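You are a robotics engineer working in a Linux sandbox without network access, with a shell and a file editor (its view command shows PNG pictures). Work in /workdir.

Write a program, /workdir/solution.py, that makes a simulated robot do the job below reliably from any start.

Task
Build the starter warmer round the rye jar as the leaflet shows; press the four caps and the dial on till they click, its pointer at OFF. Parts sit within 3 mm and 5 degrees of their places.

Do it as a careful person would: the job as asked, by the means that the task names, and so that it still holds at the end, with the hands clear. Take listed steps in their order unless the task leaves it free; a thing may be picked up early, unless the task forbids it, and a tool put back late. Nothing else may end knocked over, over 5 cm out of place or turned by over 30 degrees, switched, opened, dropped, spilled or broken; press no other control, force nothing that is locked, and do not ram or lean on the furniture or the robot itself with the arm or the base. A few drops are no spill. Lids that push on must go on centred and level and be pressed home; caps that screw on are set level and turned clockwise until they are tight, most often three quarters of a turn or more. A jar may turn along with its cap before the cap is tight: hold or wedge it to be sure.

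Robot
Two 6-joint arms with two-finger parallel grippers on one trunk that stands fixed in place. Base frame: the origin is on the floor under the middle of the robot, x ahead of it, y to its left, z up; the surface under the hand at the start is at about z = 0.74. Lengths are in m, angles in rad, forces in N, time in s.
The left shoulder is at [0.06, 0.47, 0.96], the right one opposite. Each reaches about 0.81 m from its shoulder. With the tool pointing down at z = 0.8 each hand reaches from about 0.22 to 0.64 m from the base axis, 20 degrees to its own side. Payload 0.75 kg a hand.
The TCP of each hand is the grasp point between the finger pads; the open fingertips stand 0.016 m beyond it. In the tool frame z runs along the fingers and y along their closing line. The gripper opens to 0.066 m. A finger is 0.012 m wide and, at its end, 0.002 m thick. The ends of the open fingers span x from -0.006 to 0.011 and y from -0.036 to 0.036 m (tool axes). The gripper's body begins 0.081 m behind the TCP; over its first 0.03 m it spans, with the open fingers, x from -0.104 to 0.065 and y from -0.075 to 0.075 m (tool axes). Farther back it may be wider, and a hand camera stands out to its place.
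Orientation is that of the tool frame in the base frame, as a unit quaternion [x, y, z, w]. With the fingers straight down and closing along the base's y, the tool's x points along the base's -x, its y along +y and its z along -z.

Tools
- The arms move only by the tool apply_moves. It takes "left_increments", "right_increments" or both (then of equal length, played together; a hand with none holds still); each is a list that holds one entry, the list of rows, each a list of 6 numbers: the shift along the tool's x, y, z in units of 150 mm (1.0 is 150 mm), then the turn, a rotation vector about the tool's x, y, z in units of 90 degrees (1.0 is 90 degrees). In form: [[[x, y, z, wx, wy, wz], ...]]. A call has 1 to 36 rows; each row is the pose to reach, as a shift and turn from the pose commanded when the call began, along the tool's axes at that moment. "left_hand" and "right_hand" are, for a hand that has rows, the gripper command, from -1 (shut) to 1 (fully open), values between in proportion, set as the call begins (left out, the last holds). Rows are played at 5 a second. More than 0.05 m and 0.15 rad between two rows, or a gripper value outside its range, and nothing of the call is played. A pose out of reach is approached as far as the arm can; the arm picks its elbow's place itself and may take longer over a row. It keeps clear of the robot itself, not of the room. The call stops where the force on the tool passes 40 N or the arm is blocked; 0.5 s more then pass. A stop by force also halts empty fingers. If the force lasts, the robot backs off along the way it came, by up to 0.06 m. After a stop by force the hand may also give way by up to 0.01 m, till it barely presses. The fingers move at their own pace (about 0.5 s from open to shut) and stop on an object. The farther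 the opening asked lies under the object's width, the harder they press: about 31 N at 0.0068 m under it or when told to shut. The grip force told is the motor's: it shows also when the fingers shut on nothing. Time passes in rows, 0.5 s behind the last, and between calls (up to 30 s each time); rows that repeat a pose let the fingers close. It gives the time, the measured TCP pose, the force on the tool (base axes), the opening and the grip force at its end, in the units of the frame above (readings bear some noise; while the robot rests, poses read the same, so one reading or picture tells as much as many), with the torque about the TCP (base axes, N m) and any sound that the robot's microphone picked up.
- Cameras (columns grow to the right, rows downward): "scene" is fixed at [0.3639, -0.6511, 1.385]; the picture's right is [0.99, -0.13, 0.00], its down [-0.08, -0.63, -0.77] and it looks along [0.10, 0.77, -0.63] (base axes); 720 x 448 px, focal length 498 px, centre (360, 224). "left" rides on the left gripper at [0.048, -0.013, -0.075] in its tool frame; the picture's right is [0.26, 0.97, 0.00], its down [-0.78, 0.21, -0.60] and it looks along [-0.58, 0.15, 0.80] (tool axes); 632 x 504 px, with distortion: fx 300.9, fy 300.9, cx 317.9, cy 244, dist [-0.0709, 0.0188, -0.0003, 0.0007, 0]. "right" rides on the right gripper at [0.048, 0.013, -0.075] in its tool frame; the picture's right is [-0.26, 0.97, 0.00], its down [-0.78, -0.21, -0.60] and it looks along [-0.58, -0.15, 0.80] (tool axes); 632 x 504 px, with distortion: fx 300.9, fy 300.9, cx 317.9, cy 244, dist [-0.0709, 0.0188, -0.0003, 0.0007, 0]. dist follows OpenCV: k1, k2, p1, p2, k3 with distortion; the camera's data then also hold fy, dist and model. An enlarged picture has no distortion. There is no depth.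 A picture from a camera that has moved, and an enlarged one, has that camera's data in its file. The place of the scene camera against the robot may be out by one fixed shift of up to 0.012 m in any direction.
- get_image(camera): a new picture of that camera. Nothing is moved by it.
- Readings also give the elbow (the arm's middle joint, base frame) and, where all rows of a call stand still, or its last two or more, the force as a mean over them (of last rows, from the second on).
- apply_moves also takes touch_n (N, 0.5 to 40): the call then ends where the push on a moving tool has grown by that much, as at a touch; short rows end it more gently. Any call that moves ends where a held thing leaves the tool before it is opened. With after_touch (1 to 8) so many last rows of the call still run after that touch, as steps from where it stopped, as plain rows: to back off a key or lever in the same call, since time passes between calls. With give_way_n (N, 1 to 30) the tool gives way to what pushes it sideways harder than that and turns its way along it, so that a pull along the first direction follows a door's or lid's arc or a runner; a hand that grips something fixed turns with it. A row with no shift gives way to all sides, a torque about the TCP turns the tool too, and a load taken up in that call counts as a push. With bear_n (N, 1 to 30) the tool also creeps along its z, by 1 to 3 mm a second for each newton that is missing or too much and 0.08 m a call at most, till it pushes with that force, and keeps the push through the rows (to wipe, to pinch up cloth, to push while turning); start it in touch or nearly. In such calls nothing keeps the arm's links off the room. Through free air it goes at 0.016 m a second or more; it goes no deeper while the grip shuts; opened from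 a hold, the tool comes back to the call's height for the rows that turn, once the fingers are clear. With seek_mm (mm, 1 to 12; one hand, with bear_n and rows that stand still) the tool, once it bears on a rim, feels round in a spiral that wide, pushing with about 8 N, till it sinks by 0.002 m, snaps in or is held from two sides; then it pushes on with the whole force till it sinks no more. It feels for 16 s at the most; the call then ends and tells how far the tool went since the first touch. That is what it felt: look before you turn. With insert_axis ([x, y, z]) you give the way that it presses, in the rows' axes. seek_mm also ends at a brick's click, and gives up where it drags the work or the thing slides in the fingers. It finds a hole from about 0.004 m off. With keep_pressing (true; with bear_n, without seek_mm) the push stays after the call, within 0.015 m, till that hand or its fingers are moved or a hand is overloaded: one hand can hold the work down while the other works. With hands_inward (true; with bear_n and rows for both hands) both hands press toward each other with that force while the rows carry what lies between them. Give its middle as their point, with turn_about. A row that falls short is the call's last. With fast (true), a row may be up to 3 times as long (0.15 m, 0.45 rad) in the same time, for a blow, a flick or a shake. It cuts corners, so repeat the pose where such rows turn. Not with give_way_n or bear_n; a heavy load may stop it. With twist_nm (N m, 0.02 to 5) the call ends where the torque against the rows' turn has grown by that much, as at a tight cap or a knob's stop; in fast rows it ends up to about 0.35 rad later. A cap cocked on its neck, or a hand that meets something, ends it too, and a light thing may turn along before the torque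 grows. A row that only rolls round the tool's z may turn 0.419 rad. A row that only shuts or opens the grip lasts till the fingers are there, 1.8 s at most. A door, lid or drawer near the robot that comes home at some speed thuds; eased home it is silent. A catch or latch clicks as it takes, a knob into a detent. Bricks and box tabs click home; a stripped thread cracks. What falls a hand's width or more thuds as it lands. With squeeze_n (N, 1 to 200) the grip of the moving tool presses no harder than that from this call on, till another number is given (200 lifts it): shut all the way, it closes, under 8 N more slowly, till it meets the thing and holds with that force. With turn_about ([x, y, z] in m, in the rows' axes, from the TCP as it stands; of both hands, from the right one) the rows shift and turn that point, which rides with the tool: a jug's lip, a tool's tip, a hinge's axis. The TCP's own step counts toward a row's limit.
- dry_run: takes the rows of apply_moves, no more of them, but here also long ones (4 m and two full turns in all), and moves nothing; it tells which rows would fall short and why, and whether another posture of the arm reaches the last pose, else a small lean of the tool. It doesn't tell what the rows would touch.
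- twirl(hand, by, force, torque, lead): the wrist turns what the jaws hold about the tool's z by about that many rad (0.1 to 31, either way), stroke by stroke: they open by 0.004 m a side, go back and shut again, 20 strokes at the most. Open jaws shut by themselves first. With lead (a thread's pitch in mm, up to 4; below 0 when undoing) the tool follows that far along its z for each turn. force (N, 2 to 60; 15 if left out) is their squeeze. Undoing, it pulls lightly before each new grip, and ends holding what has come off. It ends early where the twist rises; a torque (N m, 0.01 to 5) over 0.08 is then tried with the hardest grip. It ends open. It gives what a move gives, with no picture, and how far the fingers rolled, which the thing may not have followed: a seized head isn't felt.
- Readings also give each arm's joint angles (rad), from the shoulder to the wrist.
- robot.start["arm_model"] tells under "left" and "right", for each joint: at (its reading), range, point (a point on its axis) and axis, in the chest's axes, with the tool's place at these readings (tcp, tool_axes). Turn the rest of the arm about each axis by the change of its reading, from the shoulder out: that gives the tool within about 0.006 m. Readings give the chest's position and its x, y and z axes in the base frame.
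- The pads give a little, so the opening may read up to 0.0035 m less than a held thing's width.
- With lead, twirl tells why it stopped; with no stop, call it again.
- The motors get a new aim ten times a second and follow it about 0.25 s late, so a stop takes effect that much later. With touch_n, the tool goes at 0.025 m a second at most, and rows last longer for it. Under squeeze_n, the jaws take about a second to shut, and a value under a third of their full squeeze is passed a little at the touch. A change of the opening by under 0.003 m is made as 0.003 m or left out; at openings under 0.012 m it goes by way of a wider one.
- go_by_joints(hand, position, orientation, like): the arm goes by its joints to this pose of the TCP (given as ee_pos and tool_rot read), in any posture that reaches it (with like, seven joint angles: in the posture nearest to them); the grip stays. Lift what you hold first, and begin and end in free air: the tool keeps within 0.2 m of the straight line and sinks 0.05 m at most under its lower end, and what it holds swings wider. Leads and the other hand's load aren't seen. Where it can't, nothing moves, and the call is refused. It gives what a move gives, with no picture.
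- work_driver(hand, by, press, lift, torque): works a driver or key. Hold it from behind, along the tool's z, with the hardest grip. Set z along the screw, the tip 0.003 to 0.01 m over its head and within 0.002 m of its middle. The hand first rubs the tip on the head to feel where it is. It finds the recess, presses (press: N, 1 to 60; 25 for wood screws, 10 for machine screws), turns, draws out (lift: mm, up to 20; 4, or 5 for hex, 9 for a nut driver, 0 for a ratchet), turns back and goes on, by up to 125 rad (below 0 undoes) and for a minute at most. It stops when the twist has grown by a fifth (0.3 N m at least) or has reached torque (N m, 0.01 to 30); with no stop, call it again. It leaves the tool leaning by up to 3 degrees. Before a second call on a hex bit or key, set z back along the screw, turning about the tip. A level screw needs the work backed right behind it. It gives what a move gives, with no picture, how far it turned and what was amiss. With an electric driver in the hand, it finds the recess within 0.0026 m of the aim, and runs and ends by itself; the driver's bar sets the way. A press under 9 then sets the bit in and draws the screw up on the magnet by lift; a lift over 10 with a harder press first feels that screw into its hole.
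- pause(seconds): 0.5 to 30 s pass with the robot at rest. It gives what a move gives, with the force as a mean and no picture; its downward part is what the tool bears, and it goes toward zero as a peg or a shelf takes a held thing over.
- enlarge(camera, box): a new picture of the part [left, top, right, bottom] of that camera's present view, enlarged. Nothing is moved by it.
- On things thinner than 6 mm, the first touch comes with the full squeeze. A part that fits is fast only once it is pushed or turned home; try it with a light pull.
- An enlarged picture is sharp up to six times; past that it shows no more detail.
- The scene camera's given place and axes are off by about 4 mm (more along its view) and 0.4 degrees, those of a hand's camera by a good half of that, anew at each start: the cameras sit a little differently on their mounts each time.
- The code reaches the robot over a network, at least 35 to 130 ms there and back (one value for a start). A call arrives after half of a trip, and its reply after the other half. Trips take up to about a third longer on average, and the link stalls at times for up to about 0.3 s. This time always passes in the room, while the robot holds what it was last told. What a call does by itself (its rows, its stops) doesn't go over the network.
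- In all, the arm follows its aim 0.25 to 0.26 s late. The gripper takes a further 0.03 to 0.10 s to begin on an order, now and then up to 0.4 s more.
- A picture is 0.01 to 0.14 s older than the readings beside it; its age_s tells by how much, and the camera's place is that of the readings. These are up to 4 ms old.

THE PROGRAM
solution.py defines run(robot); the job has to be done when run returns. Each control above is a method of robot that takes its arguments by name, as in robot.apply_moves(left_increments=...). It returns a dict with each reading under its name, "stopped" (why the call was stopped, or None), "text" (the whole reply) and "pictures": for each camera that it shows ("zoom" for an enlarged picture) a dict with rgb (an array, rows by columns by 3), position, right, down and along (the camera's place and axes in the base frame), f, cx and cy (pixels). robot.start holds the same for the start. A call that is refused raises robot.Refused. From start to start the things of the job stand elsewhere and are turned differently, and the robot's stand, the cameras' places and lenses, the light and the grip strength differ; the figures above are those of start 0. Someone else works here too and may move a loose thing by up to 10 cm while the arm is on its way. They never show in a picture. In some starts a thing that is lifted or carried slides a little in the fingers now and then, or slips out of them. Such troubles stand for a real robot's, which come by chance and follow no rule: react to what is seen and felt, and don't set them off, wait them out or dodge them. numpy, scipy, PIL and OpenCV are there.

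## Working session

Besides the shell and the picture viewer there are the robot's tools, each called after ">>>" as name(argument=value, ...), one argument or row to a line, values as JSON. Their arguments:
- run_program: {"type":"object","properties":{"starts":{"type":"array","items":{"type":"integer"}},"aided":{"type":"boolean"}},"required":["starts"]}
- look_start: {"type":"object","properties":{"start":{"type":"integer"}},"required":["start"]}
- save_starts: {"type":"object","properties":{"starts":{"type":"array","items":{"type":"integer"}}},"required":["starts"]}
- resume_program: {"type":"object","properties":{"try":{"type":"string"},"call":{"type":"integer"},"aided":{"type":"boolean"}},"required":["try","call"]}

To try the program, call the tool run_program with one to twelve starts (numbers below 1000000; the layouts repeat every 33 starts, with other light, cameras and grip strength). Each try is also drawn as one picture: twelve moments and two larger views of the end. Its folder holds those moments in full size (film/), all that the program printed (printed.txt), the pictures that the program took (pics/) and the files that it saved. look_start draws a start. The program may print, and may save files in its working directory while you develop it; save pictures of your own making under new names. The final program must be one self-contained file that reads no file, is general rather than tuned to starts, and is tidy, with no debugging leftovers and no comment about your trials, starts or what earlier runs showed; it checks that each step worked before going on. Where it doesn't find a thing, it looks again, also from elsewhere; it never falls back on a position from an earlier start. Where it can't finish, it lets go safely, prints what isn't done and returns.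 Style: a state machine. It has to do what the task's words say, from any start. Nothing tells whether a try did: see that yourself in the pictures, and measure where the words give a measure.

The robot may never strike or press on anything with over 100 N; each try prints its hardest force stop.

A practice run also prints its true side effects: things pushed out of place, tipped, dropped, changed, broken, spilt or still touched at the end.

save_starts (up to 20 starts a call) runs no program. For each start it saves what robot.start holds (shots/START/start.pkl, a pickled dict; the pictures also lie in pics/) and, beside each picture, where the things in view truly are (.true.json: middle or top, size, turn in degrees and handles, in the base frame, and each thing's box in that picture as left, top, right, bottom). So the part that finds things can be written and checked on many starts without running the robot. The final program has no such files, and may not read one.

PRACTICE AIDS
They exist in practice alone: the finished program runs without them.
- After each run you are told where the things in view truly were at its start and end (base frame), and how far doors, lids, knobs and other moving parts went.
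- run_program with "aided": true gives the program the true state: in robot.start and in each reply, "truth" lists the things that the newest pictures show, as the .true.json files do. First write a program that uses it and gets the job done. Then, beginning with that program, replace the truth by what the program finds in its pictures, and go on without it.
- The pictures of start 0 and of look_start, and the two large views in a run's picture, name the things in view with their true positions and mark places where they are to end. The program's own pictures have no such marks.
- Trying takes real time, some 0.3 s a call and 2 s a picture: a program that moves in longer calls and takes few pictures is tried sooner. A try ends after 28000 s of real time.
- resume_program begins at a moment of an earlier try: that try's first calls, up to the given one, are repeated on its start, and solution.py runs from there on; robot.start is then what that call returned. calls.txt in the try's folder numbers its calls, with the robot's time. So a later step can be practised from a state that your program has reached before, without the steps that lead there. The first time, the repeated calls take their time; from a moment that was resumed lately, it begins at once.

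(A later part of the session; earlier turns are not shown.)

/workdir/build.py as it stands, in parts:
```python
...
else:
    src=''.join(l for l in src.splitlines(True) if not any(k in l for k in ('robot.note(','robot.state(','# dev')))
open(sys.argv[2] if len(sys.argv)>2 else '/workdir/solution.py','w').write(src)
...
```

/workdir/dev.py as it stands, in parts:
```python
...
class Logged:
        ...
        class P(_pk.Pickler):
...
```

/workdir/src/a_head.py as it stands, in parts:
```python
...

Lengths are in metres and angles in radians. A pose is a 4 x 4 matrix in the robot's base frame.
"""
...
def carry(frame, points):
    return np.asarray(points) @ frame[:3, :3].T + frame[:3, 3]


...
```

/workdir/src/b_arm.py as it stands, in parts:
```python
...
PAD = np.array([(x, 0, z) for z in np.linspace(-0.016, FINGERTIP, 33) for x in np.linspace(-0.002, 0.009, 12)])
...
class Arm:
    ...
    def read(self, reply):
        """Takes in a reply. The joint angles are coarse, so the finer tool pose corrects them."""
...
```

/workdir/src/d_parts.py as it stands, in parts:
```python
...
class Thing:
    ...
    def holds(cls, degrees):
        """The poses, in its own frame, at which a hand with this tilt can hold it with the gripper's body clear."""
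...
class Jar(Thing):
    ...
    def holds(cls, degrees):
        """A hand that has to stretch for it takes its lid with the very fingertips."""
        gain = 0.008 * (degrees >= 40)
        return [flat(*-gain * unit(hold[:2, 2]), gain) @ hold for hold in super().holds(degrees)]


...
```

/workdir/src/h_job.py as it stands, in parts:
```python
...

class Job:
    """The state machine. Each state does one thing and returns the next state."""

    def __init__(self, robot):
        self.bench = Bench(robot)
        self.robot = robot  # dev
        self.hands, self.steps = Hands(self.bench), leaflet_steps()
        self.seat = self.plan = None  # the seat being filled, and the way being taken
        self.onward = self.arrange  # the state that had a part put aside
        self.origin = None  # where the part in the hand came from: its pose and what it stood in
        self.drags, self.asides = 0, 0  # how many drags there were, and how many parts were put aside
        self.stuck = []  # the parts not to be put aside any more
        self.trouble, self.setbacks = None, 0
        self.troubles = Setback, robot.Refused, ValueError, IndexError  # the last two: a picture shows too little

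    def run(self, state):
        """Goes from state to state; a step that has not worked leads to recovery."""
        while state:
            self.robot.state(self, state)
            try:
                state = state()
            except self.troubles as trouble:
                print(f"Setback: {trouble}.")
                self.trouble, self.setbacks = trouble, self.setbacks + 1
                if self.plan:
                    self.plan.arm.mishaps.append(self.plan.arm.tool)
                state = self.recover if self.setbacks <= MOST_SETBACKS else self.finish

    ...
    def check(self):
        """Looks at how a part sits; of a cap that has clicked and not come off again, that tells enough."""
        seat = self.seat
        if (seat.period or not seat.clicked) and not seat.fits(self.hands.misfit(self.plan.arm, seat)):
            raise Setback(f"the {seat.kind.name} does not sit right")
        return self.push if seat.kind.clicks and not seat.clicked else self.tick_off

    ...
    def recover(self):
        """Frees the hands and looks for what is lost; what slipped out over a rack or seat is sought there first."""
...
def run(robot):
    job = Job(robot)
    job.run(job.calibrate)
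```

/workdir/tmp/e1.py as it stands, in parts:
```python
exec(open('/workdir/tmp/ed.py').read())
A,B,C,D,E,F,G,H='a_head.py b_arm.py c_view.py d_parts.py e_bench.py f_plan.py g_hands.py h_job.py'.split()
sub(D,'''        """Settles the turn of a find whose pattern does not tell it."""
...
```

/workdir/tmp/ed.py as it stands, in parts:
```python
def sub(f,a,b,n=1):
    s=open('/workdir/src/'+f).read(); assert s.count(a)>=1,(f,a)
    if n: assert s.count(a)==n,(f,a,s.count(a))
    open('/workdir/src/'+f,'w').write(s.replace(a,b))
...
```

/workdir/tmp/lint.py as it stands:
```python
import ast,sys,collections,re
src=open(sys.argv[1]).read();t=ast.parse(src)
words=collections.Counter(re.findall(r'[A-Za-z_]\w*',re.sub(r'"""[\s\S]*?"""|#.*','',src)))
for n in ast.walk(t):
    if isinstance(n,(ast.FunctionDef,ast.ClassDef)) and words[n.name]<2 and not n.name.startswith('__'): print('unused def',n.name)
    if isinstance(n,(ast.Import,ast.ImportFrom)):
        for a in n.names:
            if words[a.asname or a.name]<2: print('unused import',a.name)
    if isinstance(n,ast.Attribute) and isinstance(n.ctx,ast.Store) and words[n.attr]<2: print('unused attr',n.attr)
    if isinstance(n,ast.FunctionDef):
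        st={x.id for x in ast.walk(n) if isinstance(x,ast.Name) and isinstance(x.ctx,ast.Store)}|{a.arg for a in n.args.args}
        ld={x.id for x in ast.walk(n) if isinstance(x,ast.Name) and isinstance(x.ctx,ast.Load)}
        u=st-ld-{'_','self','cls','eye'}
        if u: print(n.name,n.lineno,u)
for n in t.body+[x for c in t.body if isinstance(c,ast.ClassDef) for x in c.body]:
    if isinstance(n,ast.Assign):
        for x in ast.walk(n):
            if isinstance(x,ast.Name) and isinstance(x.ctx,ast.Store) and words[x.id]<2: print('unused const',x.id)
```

```bash
cd /workdir && cat > tmp/j6.py <<'EOF'
exec(open('/workdir/lab.py').read())
log=pickle.load(open('runs/048_start62/log.pkl','rb'))
for j in range(531,538):
    l=log[j]
    if l[0]=='apply_moves':
        rows=np.array(l[1]['right_increments'][0]);print(j,len(rows),l[2]['right_ee_pos'],l[2]['right_opening'],l[2]['right_wrist_force'],l[2]['right_grasp_force'],l[2]['right_joint angles'])
print(rows[:14]*[150,150,150,90,90,90]);print(log[537][2]['text'][:600])
EOF
python3 tmp/j6.py; for s in 54 56; do echo == $s; grep -B9 -A12 "^Setback" runs/048_start$s/trace.txt | cut -c1-210 | tail -n 62; done
```

```text
531 1 [0.6696, -0.0687, 0.8209] 0.0658 [-5.6, -4.3, 2.4] 0.1 [0.602, 1.161, 0.0, 0.609, -0.124, 0.618, 0.194]
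532 1 [0.6703, -0.0681, 0.8216] 0.0658 [1.3, 1.0, 1.4] 0.2 [0.602, 1.159, 0.0, 0.611, -0.124, 0.611, 0.194]
533 1 [0.6694, -0.0681, 0.8177] 0.0658 [-5.2, -2.8, 1.5] 0.1 [0.602, 1.166, 0.0, 0.611, -0.119, 0.611, 0.194]
535 4 [0.6699, -0.0684, 0.8175] 0.0514 [8.5, 7.1, 3.1] 33.1 [0.602, 1.162, 0.0, 0.623, -0.124, 0.595, 0.202]
536 5 [0.6695, -0.0698, 0.8178] 0.0514 [8.7, 5.2, -4.2] 33.3 [0.602, 1.162, 0.0, 0.616, -0.131, 0.613, 0.204]
537 36 [0.669, -0.0708, 0.8947] 0.0 [2.8, 1.9, 0.2] 16.4 [0.602, 1.077, 0.0, 0.525, -0.108, 0.791, 0.173]
[[ -5.051  -0.083  -5.087   0.05    0.024  -0.015]
 [-10.039  -0.166 -10.241   0.097   0.05   -0.03 ]
 [-14.962  -0.251 -15.463   0.141   0.075  -0.045]
 [-20.812  -0.177 -21.387   0.148   0.075  -0.04 ]
 [-26.571  -0.096 -27.408   0.149   0.075  -0.037]
 [-32.237  -0.011 -33.523   0.143   0.076  -0.036]
 [-41.006   0.1   -42.419   0.153   0.076  -0.028]
 [-49.517   0.226 -51.58    0.146   0.078  -0.025]
 [-49.517   0.226 -51.58    0.146   0.078  -0.025]
 [-45.911   1.224 -52.435  -0.321   0.972  -1.246]
 [-42.28    2.244 -53.382  -0.814   1.85   -2.465]
 [-38.626   3.285 -54.42   -1.333   2.713  -3.68 ]
 [-34.951   4.346 -55.549  -1.877   3.56   -4.892]
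 [-31.257   5.427 -56.769  -2.448   4.389  -6.101]]
time_s: 770.3
left_ee_pos: [0.3328, 0.4475, 1.0634]
left_tool_rot: [-0.012, 0.999, -0.023, 0.024]
left_wrist_force: [-0.3, 0.9, 0.4]
left_ft_torque: [0.03, 0.04, 0.02]
left_opening: 0.066
left_grasp_force: 0.0
left_joint angles: [0.051, -0.316, 0.0, 1.888, 0.044, 1.518, 0.072]
left_elbow: [0.024, 0.472, 1.264]
right_ee_pos: [0.669, -0.0708, 0.8947]
right_tool_rot: [-0.218, 0.904, 0.092, 0.357]
right_wrist_force: [2.8, 1.9, 0.2]
right_ft_torque: [-0.01, 0.16, 0.0]
right_opening: 0.0
right_grasp_force: 16.4
right_joint angles: [0.602, 1.077, 0.0, 0.525, -0.108, 0.791, 0.173]
right_elbow: [0.3011
== 54
   grip [ 0.4 -0.5  0.1  2.1 -1.6 -5.5] 9.5
   drag [ 1.2  2.9  0.   0.   0.  22. ] 0.8 [  9.8 -10.5  -1.6] 9.799999999999999
   drag [-2.9  4.9  0.   0.   0.   3.3] 0.82 [ 9.2 -7.6 -1.4] 9.799999999999999
   drag [-3.2  3.8  0.   0.   0.  -3. ] 0.83 [ 9.1 -5.4 -3.7] 9.5
   drag [-3.   3.2  0.   0.   0.  -6. ] 0.82 [-2.2 10.4 -1.1] 9.5
@205 320s arrange
--
   base [ 0.2 -0.2 -0.4  0.1 -0.8 -0.8] 0.91 81 0
   check [ 0.2  0.1  0.1  0.6  0.  -2. ] 0.98 92
@283 432s choose
pick heat plate left tilt -5 cost 0.1 [0.359 0.362] -> [0.445 0.109] -32
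   sight heat plate [ 0.4  0.1 -0.5  0.   0.4 -0. ] 1.0 72
   glide -0.8,-0.3,11/2 -1.0,-0.2,11/3 -1.3,-0.0,10/2 -0.0,0.0,10/2 -0.2,0.1,8/2 -0.1,0.2,7/2 -0.2,0.7,6/2 -0.3,0.8,6/2 0.2,0.7,5/2 0.3,0.3,4/2 0.5,0.3,2/2 0.4,0.1,0/2
   sight heat plate [ 0.1  0.1 -0.7 -0.4  0.8 -0. ] 0.92 66
   grip [-0.3  0.1 -0.5  3.2 -6.1 -1.4] 56.300000000000004
   [304 456.1s] stopped in row 1 (left hand): the held thing left the tool; the commanded pose is now the measured one
Setback: the left arm was stopped: stopped in row 1 (left hand): the held thing left the tool; the commanded pose is now the measured one.
@304 456s recover
@313 466s arrange
@313 466s choose
pick heat plate left tilt -5 cost 0.1 [0.358 0.362] -> [0.445 0.109] -47
   sight heat plate [ 0.1  0.5 -0.6 -0.3  0.1 -0. ] 1.0 72
   glide -0.8,0.8,10/2 -0.2,0.3,10/2 0.1,0.1,9/1 0.1,-0.0,8/3 -0.1,-0.1,6/3 -0.2,-0.1,6/2 -0.5,0.0,5/2 -0.6,0.2,3/2 -0.9,0.1,1/3 -1.3,0.4,-1/3
   sight heat plate [-0.   0.2 -0.8 -1.2  0.1 -0. ] 0.76 55
   grip [ 1.2  0.2  0.5 -2.   8.9  0.3] 56.300000000000004
   hold [ 0.2 -0.4  0.2  4.3 15.1  1.1] 0.48 28
   base [ 0.3 -0.3 -0.4  0.1  0.9 -0.3] 0.83 74 0
   glide -0.8,1.3,-0/0
   hold [  2.1  -1.1  -0.9   6.4 -34.7   0.6] 0.44 27
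--
@603 767s choose
pick post left tilt 10 cost 1.7 [0.657 0.353] -> [0.396 0.16 ] -5
   sight post rack [ 0.7  2.7  2.3 -1.5 -0.1 -2. ] 0.98 49
   sight post [-0.   0.   1.4  3.9 -3.9  1.6] 1.0 31
   glide -0.6,-0.6,10/0 -0.5,0.1,10/2 1.9,-0.5,9/2 0.5,0.5,8/0 0.5,0.7,8/0 0.3,0.3,8/0 0.2,-0.3,8/1 0.1,-0.4,8/2 0.0,-0.4,7/2 -0.2,-0.6,5/0 0.2,-0.3,5/1 0.7,-0.0,5/1 0.6,0.1,3/3 0.1,0.2,1/1 -0.1,0.2,-1/2
   sight post rack [-0.5 -0.1  1.5 -1.1 -0.   0.2] 1.0 56
   sight post [-0.   0.   0.4  4.3 -2.6 -5.1] 0.87 26
   grip [ 0.2  0.7 -0.1  0.   0.9 -3.1] 15.0
   [626 791.3s] stopped in row 5 (left hand): the held thing left the tool; the commanded pose is now the measured one
Setback: the left arm was stopped: stopped in row 5 (left hand): the held thing left the tool; the commanded pose is now the measured one.
@626 791s recover
@626 791s arrange
@626 791s choose
pick post left tilt 10 cost 2.9 [0.654 0.353] -> [0.396 0.16 ] -4
   sight post rack [ 0.4  1.   2.1 -1.1 -0.4 -5.4] 0.65 31
   sight post [-0.  -0.1  2.1 29.1 -5.2 14.9] 1.0 31
   glide 0.4,0.0,10/1 -0.0,0.3,9/1 0.1,0.4,9/3 0.1,0.6,8/2 0.1,0.5,7/2 0.1,0.5,7/3 -0.1,0.3,6/2 -0.3,0.4,4/2 -0.5,0.5,3/0 0.1,0.2,2/1 -0.3,0.1,-2/1
   sight post rack [-0.4 -3.7  1.7 -0.9 -0.2 -0.3] 0.98 53
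   sight post [-0.   0.   0.2 10.6 -2.8 -8.4] 0.77 23
Setback: the fingers are not round the middle of the post.
@643 806s recover
@643 806s arrange
@643 806s choose
pick post left tilt 10 cost 4.7 [0.657 0.353] -> [0.396 0.16 ] -4
   sight post rack [ 0.4  0.1  2.3 -1.4 -0.2  1.9] 1.0 50
   sight post [-0.   0.   1.2  3.2 -4.3  0.2] 0.94 29
   glide 1.3,-0.0,17/2 0.9,0.3,16/1 0.5,0.4,13/3 0.6,0.8,12/2 0.6,0.5,11/3 -1.5,0.5,6/1 -0.4,0.4,4/0 -0.3,0.3,4/1 -0.7,-0.9,-2/0
   sight post rack [-0.3 -0.2  1.9 -1.2 -0.1 -0. ] 1.0 58
   sight post [-0.   0.   0.4 10.4 -2.2 -2.7] 0.77 23
   grip [ 1.  -0.5  0.7 -2.2  4.2  4.2] 15.0
   hold [ -1.5  -0.2   1.6 -10.3 -11.7 -12. ] 0.77 87
   base [ 0.3  0.3 -0.3  0.8  1.8 -4. ] 0.69 79 0
== 56
   hold [ 0.1 -0.3 -0.2  0.6  0.4 -0.4] 1.0 12
   base [-0.   0.1 -0.7 -0.1 -1.9 -2.2] 0.72 142 73
   glide 0.5,-0.3,15/1 0.7,-0.1,14/2 0.7,0.5,14/2 0.5,0.1,12/0 0.1,-0.6,11/2 -0.1,-0.7,9/1 -0.2,-0.6,9/0 -0.1,-0.4,9/1 -0.0,0.0,9/1 -0.1,0.5,8/2 0.0,0.7,8/3 -0.3,-0.0,5/1 0.1,0.8,5/2 -0.2,0.2,3/2 -0.0,0.7,2/4 0
   down 0.1 [1.6 2.6 9.5]
   [1146 1371.6s] heard: snap
   bear 10 [ 0.   0.8 14.2] [-0.8 -1.5 -0.8]
@1149 1376s choose
pick cap right tilt 25 cost 5.2 [ 0.278 -0.07 ] -> [0.311 0.13 ] -71
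   sight cap [-0.6  1.2 -2.5 -0.7 -0.2  3.6] 1.0 62
Setback: the cap is in the way of the fingers.
@1165 1409s recover
   glide 0.2,1.7,13/2 -0.3,1.0,11/2 -0.7,0.5,9/1 -0.1,0.4,9/2 0.1,-0.0,8/2 0.2,-0.1,8/3 0.1,-0.3,6/2 0.5,0.0,5/1 0.8,0.4,5/3 0.8,0.4,4/4 0.6,0.4,4/4 0.8,0.4,4/8
   inspect cap 1.1 0.0 [278.2 -69.7] 4.7
@1176 1428s arrange
@1176 1428s choose
pick cap right tilt -20 cost 3.7 [ 0.278 -0.07 ] -> [ 0.3   -0.092] 45
   sight cap [-0.2 -0.3 -1.6 -2.4  1.   2.5] 0.95 57
   glide -0.8,-0.8,10/2 -1.6,-1.2,8/3 -0.6,0.4,8/2 -0.6,0.2,7/2 -0.8,-0.3,5/2 -0.7,-0.3,5/3 -0.9,-0.7,3/1 0.3,0.0,1/5 0.4,0.1,0/6
   sight cap [ 0.3  0.1 -1.7 -0.7  0.  -1. ] 0.77 46
   grip [ 0.1  0.  -0.5 -5.9 -2.2 -0.8] 16.8
   hold [ 0.2 -0.2 -0.1 -0.1 -6.2 -0.5] 1.0 16
@1214 1490s choose
```

```bash
cd /workdir && grep -H -A7 -E "pick jar .* tilt (4|5|6)[0-9]" runs/048_*/trace.txt runs/047*/trace.txt | grep -E "pick|grip|hold|Setb" | cut -c1-150; tail -3 tmp/r7a.txt; cat > tmp/j7.py <<'EOF'
exec(open('/workdir/lab.py').read())
for deg in(35,40,45,50,55,60):
    h=Jar.holds(deg)[0];P=carry(h,PAD)*1e3
    on=P[(P[:,2]<74)&(P[:,2]>63)]
    print(deg,'x range on lid',on[:,0].min().round(1),on[:,0].max().round(1),'z at x~0',(lambda q:(q.min().round(1),q.max().round(1)) if len(q) else None)(P[abs(P[:,0])<.7][:,2]))
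EOF
python3 tmp/j7.py
```

```text
runs/048_start32/trace.txt:pick jar right tilt 40 cost 3.6 [ 0.614 -0.027] -> [0.464 0.028] -15
runs/048_start32/trace.txt-   grip [  0.5   0.1   0.1  -5.1  11.2 -12. ] 52.1
runs/048_start32/trace.txt-   hold [ 0.1 -0.2  0.  -1.8  1.2  6.8] 0.93 38
runs/048_start32/trace.txt-pick jar left tilt 10 cost 0.6 [0.465 0.028] -> [0.354 0.066] -6
runs/048_start54/trace.txt:pick jar right tilt 40 cost 4.1 [ 0.642 -0.048] -> [ 0.36  -0.016] 75
runs/048_start54/trace.txt-   grip [ 1.8 -0.6  1.2  1.7  6.5  0.2] 51.8
runs/048_start54/trace.txt-   hold [-0.1 -0.   0.1  0.  -4.6  1.5] 0.93 38
runs/048_start54/trace.txt-pick jar left tilt 5 cost 0.1 [ 0.36  -0.014] -> [0.444 0.109] 13
runs/048_start56/trace.txt:pick jar right tilt 40 cost 4.8 [ 0.63 -0.02] -> [0.456 0.028] 45
runs/048_start56/trace.txt-   grip [ 1.7  0.7  1.3 -4.3 11.6 -9.9] 51.8
runs/048_start56/trace.txt-   hold [ 0.2 -0.2 -0.  -0.2 -0.8  1.5] 0.81 30
runs/048_start56/trace.txt-pick jar left tilt 10 cost 0.5 [0.456 0.029] -> [0.349 0.07 ] -12
runs/048_start58/trace.txt:pick jar left tilt 55 cost 7.8 [0.649 0.014] -> [ 0.36  -0.072] -60
runs/048_start58/trace.txt-   grip [-0.4 -0.3  0.4  0.1 -8.3  3.5] 52.2
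runs/048_start58/trace.txt-   hold [  0.1  -0.   -0.3   1.  -16.3  -4.6] 0.95 38
runs/048_start58/trace.txt-pick jar right tilt 10 cost 0.5 [ 0.361 -0.073] -> [0.34  0.041] 11
runs/048_start62/trace.txt:pick jar right tilt 45 cost 6.4 [ 0.672 -0.057] -> [ 0.34 -0.12] 90
runs/048_start62/trace.txt-   grip [0.1 1.  0.9 5.9 5.7 2.5] 51.4
runs/048_start62/trace.txt-Setback: the right arm was stopped: stopped in row 9 (right hand): the held thing left the tool; the commanded pose is now 
048_start61 0.53 s0.42 alt 0.27 d0 | 0.62 s0.57 alt 0.67 d0
048_start62 0.46 s0.26 alt 2.26 d45 | 0.71 s0.44 alt 0.64 d0
048_start64 0.64 s0.41 alt 0.47 d0 | 0.71 s0.55 alt 0.63 d0
35 x range on lid -11.5 9.0 z at x~0 (np.float64(56.5), np.float64(76.7))
40 x range on lid -13.8 4.2 z at x~0 (np.float64(65.2), np.float64(74.4))
45 x range on lid -13.7 5.4 z at x~0 (np.float64(64.1), np.float64(75.4))
50 x range on lid -14.5 6.4 z at x~0 (np.float64(62.8), np.float64(76.2))
55 x range on lid -15.4 7.3 z at x~0 (np.float64(62.6), np.float64(76.2))
60 x range on lid -17.4 8.1 z at x~0 (np.float64(63.5), np.float64(76.5))
grep: runs/047*/trace.txt: No such file or directory
```

```bash
cd /workdir && cat > tmp/sl.py <<'EOF'
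import glob,re,pickle
n=0
for f in sorted(glob.glob('runs/0*/printed.txt')):
    d=f[:-11]
    import os
    t=open(d+'trace.txt').read() if os.path.exists(d+'trace.txt') else open(f).read()
    cur=None;n+=('pick post' in t or 'pick dial' in t)
    for l in t.split('\n'):
        m=re.match(r'(pick|reseat|drag) ([a-z ]+?) (left|right)',l)
        if m: cur=m
        m=re.match(r'   \[(\d+) .*held thing left',l)
        if m and cur:
            try:
                log=pickle.load(open(d+'log.pkl','rb'));i=int(m[1]);a=cur[3]
                k=max(j for j in range(i) if log[j][0]=='apply_moves' and log[j][1].get(a+'_hand',1)<-.99)
                p,q=log[i][2][a+'_ee_pos'],log[k][2][a+'_ee_pos']
                print(d[5:],cur[1],cur[2],[round((x-y)*1e3) for x,y in zip(p,q)],'after %.1fs'%(log[i][2]['time_s']-log[k][2]['time_s']),'built' if 'is built' in t else '')
            except Exception as e: print(d[5:],cur[2],'?')
print(n)
EOF
python3 tmp/sl.py
```

```text
024_start1/ pick heat plate [-2, 2, 5] after 1.6s 
024_start4/ pick heat plate [-5, 3, 115] after 3.3s 
024_start5/ pick pane [-78, -200, 3] after 68.0s 
031_start19/ pick jar [-67, 158, 58] after 3.5s 
031_start8/ pick top frame [-1, -1, 94] after 3.2s built
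032_start40/ pick top frame [-16, 69, 171] after 4.5s built
032_start41/ pick cap [69, -198, 19] after 6.6s 
034_start50/ pick lid [-3, -1, 105] after 3.0s built
034_start79/ pick cap [108, 110, 10] after 16.4s 
035_start69/ pick lid [-2, -1, 113] after 3.2s built
035_start85/ pick jar [-81, 187, 60] after 3.6s built
036_start84/ pick heat plate [2, -2, 12] after 1.8s built
042_start21/ pick top frame [-2, -2, 17] after 2.4s built
042_start27/ pick top frame [1, -1, 125] after 3.1s built
042_start29/ pick heat plate [-1, 0, 13] after 2.5s built
042_start30/ pick heat plate [0, 3, 87] after 3.0s built
047_start25/ jar ?
048_start54/ pick heat plate [0, 0, 21] after 2.4s built
048_start54/ pick post [-6, 0, 110] after 3.1s built
048_start62/ pick jar [-1, -2, 77] after 4.8s 
102
```

```bash
cd /workdir && cat > tmp/e2.py <<'EOF'
exec(open('/workdir/tmp/ed.py').read())
A,B,C,D,E,F,G,H='a_head.py b_arm.py c_view.py d_parts.py e_bench.py f_plan.py g_hands.py h_job.py'.split()
sub(A,'''Lengths are in metres and angles''','''The state machine is Job, at the end of the file. It calibrates both arms on the base, finds all things with the
hand cameras, slides the base and the racks within reach where needed, and then takes part after part through
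choose, pick, insert, press, release and check. A step that has not worked raises Setback, which leads to recover.

Lengths are in metres and angles''')
sub(H,'''        self.troubles = Setback, robot.Refused, ValueError, IndexError  # the last two: a picture shows too little
''','''        self.troubles = (Setback, robot.Refused) + UNREADABLE
''')
sub(H,'''

class Job:''','''UNREADABLE = ValueError, IndexError, cv2.error  # what comes of a picture that shows too little


class Job:''')
sub(H,'''    def run(self, state):
        """Goes from state to state; a step that has not worked leads to recovery."""
        while state:''','''    def run(self, state=None):  # dev
        state = state or self.calibrate  # dev
    #final def run(self):
        """Goes from state to state; a step that has not worked leads to recovery."""
        #final state = self.calibrate
        while state:''')
sub(H,'''    job = Job(robot)
    job.run(job.calibrate)''','''    Job(robot).run()''')
s=open('/workdir/build.py').read()
s=s.replace("'# dev')))","'# dev'))).replace('#final ','')")
open('/workdir/build.py','w').write(s)
EOF
python3 tmp/e2.py && python3 build.py exp/r_job.py tmp/devb.py && python3 build.py final && python3 tmp/lint.py solution.py; awk 'length>120' solution.py; grep -n "class Job" -B8 -A32 solution.py; grep -n -i -E "dev|note\(|open\(|pickle|truth|start [0-9]" solution.py; tail -4 solution.py; python3 -c "
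import runpy;m=runpy.run_path('solution.py');print(m['run'])"; cp solution.py bak/final_049.py; cp -r src bak/src_049
```

```text
2581 lines
2476 lines
toppled 1182 {'outline', 'width', 'upright', 'name', 'lowest', 'tip'}
turned 920 {'views'}
guesses 992 {'views'}
2207-
2208-MOST_SETBACKS = 20
2209-MOST_DRAGS = 9
2210-MOST_ASIDES = 20
2211-EASY = 4.0  # the cost up to which a direct way is taken without a thought of handing the part on
2212-UNREADABLE = ValueError, IndexError, cv2.error  # what comes of a picture that shows too little
2213-
2214-
2215:class Job:
2216-    """The state machine. Each state does one thing and returns the next state."""
2217-
2218-    def __init__(self, robot):
2219-        self.bench = Bench(robot)
2220-        self.hands, self.steps = Hands(self.bench), leaflet_steps()
2221-        self.seat = self.plan = None  # the seat being filled, and the way being taken
2222-        self.onward = self.arrange  # the state that had a part put aside
2223-        self.origin = None  # where the part in the hand came from: its pose and what it stood in
2224-        self.drags, self.asides = 0, 0  # how many drags there were, and how many parts were put aside
2225-        self.stuck = []  # the parts not to be put aside any more
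2226-        self.trouble, self.setbacks = None, 0
2227-        self.troubles = (Setback, robot.Refused) + UNREADABLE
2228-
2229-    def run(self):
2230-        """Goes from state to state; a step that has not worked leads to recovery."""
2231-        state = self.calibrate
2232-        while state:
2233-            try:
2234-                state = state()
2235-            except self.troubles as trouble:
2236-                print(f"Setback: {trouble}.")
2237-                self.trouble, self.setbacks = trouble, self.setbacks + 1
2238-                if self.plan:
2239-                    self.plan.arm.mishaps.append(self.plan.arm.tool)
2240-                state = self.recover if self.setbacks <= MOST_SETBACKS else self.finish
2241-
2242-    def seats(self):
2243-        return [seat for step in self.steps for seat in step]
2244-
2245-    # ---- getting ready
2246-
2247-    def calibrate(self):


def run(robot):
    Job(robot).run()
<function run at 0x7f8e93d91940>
```

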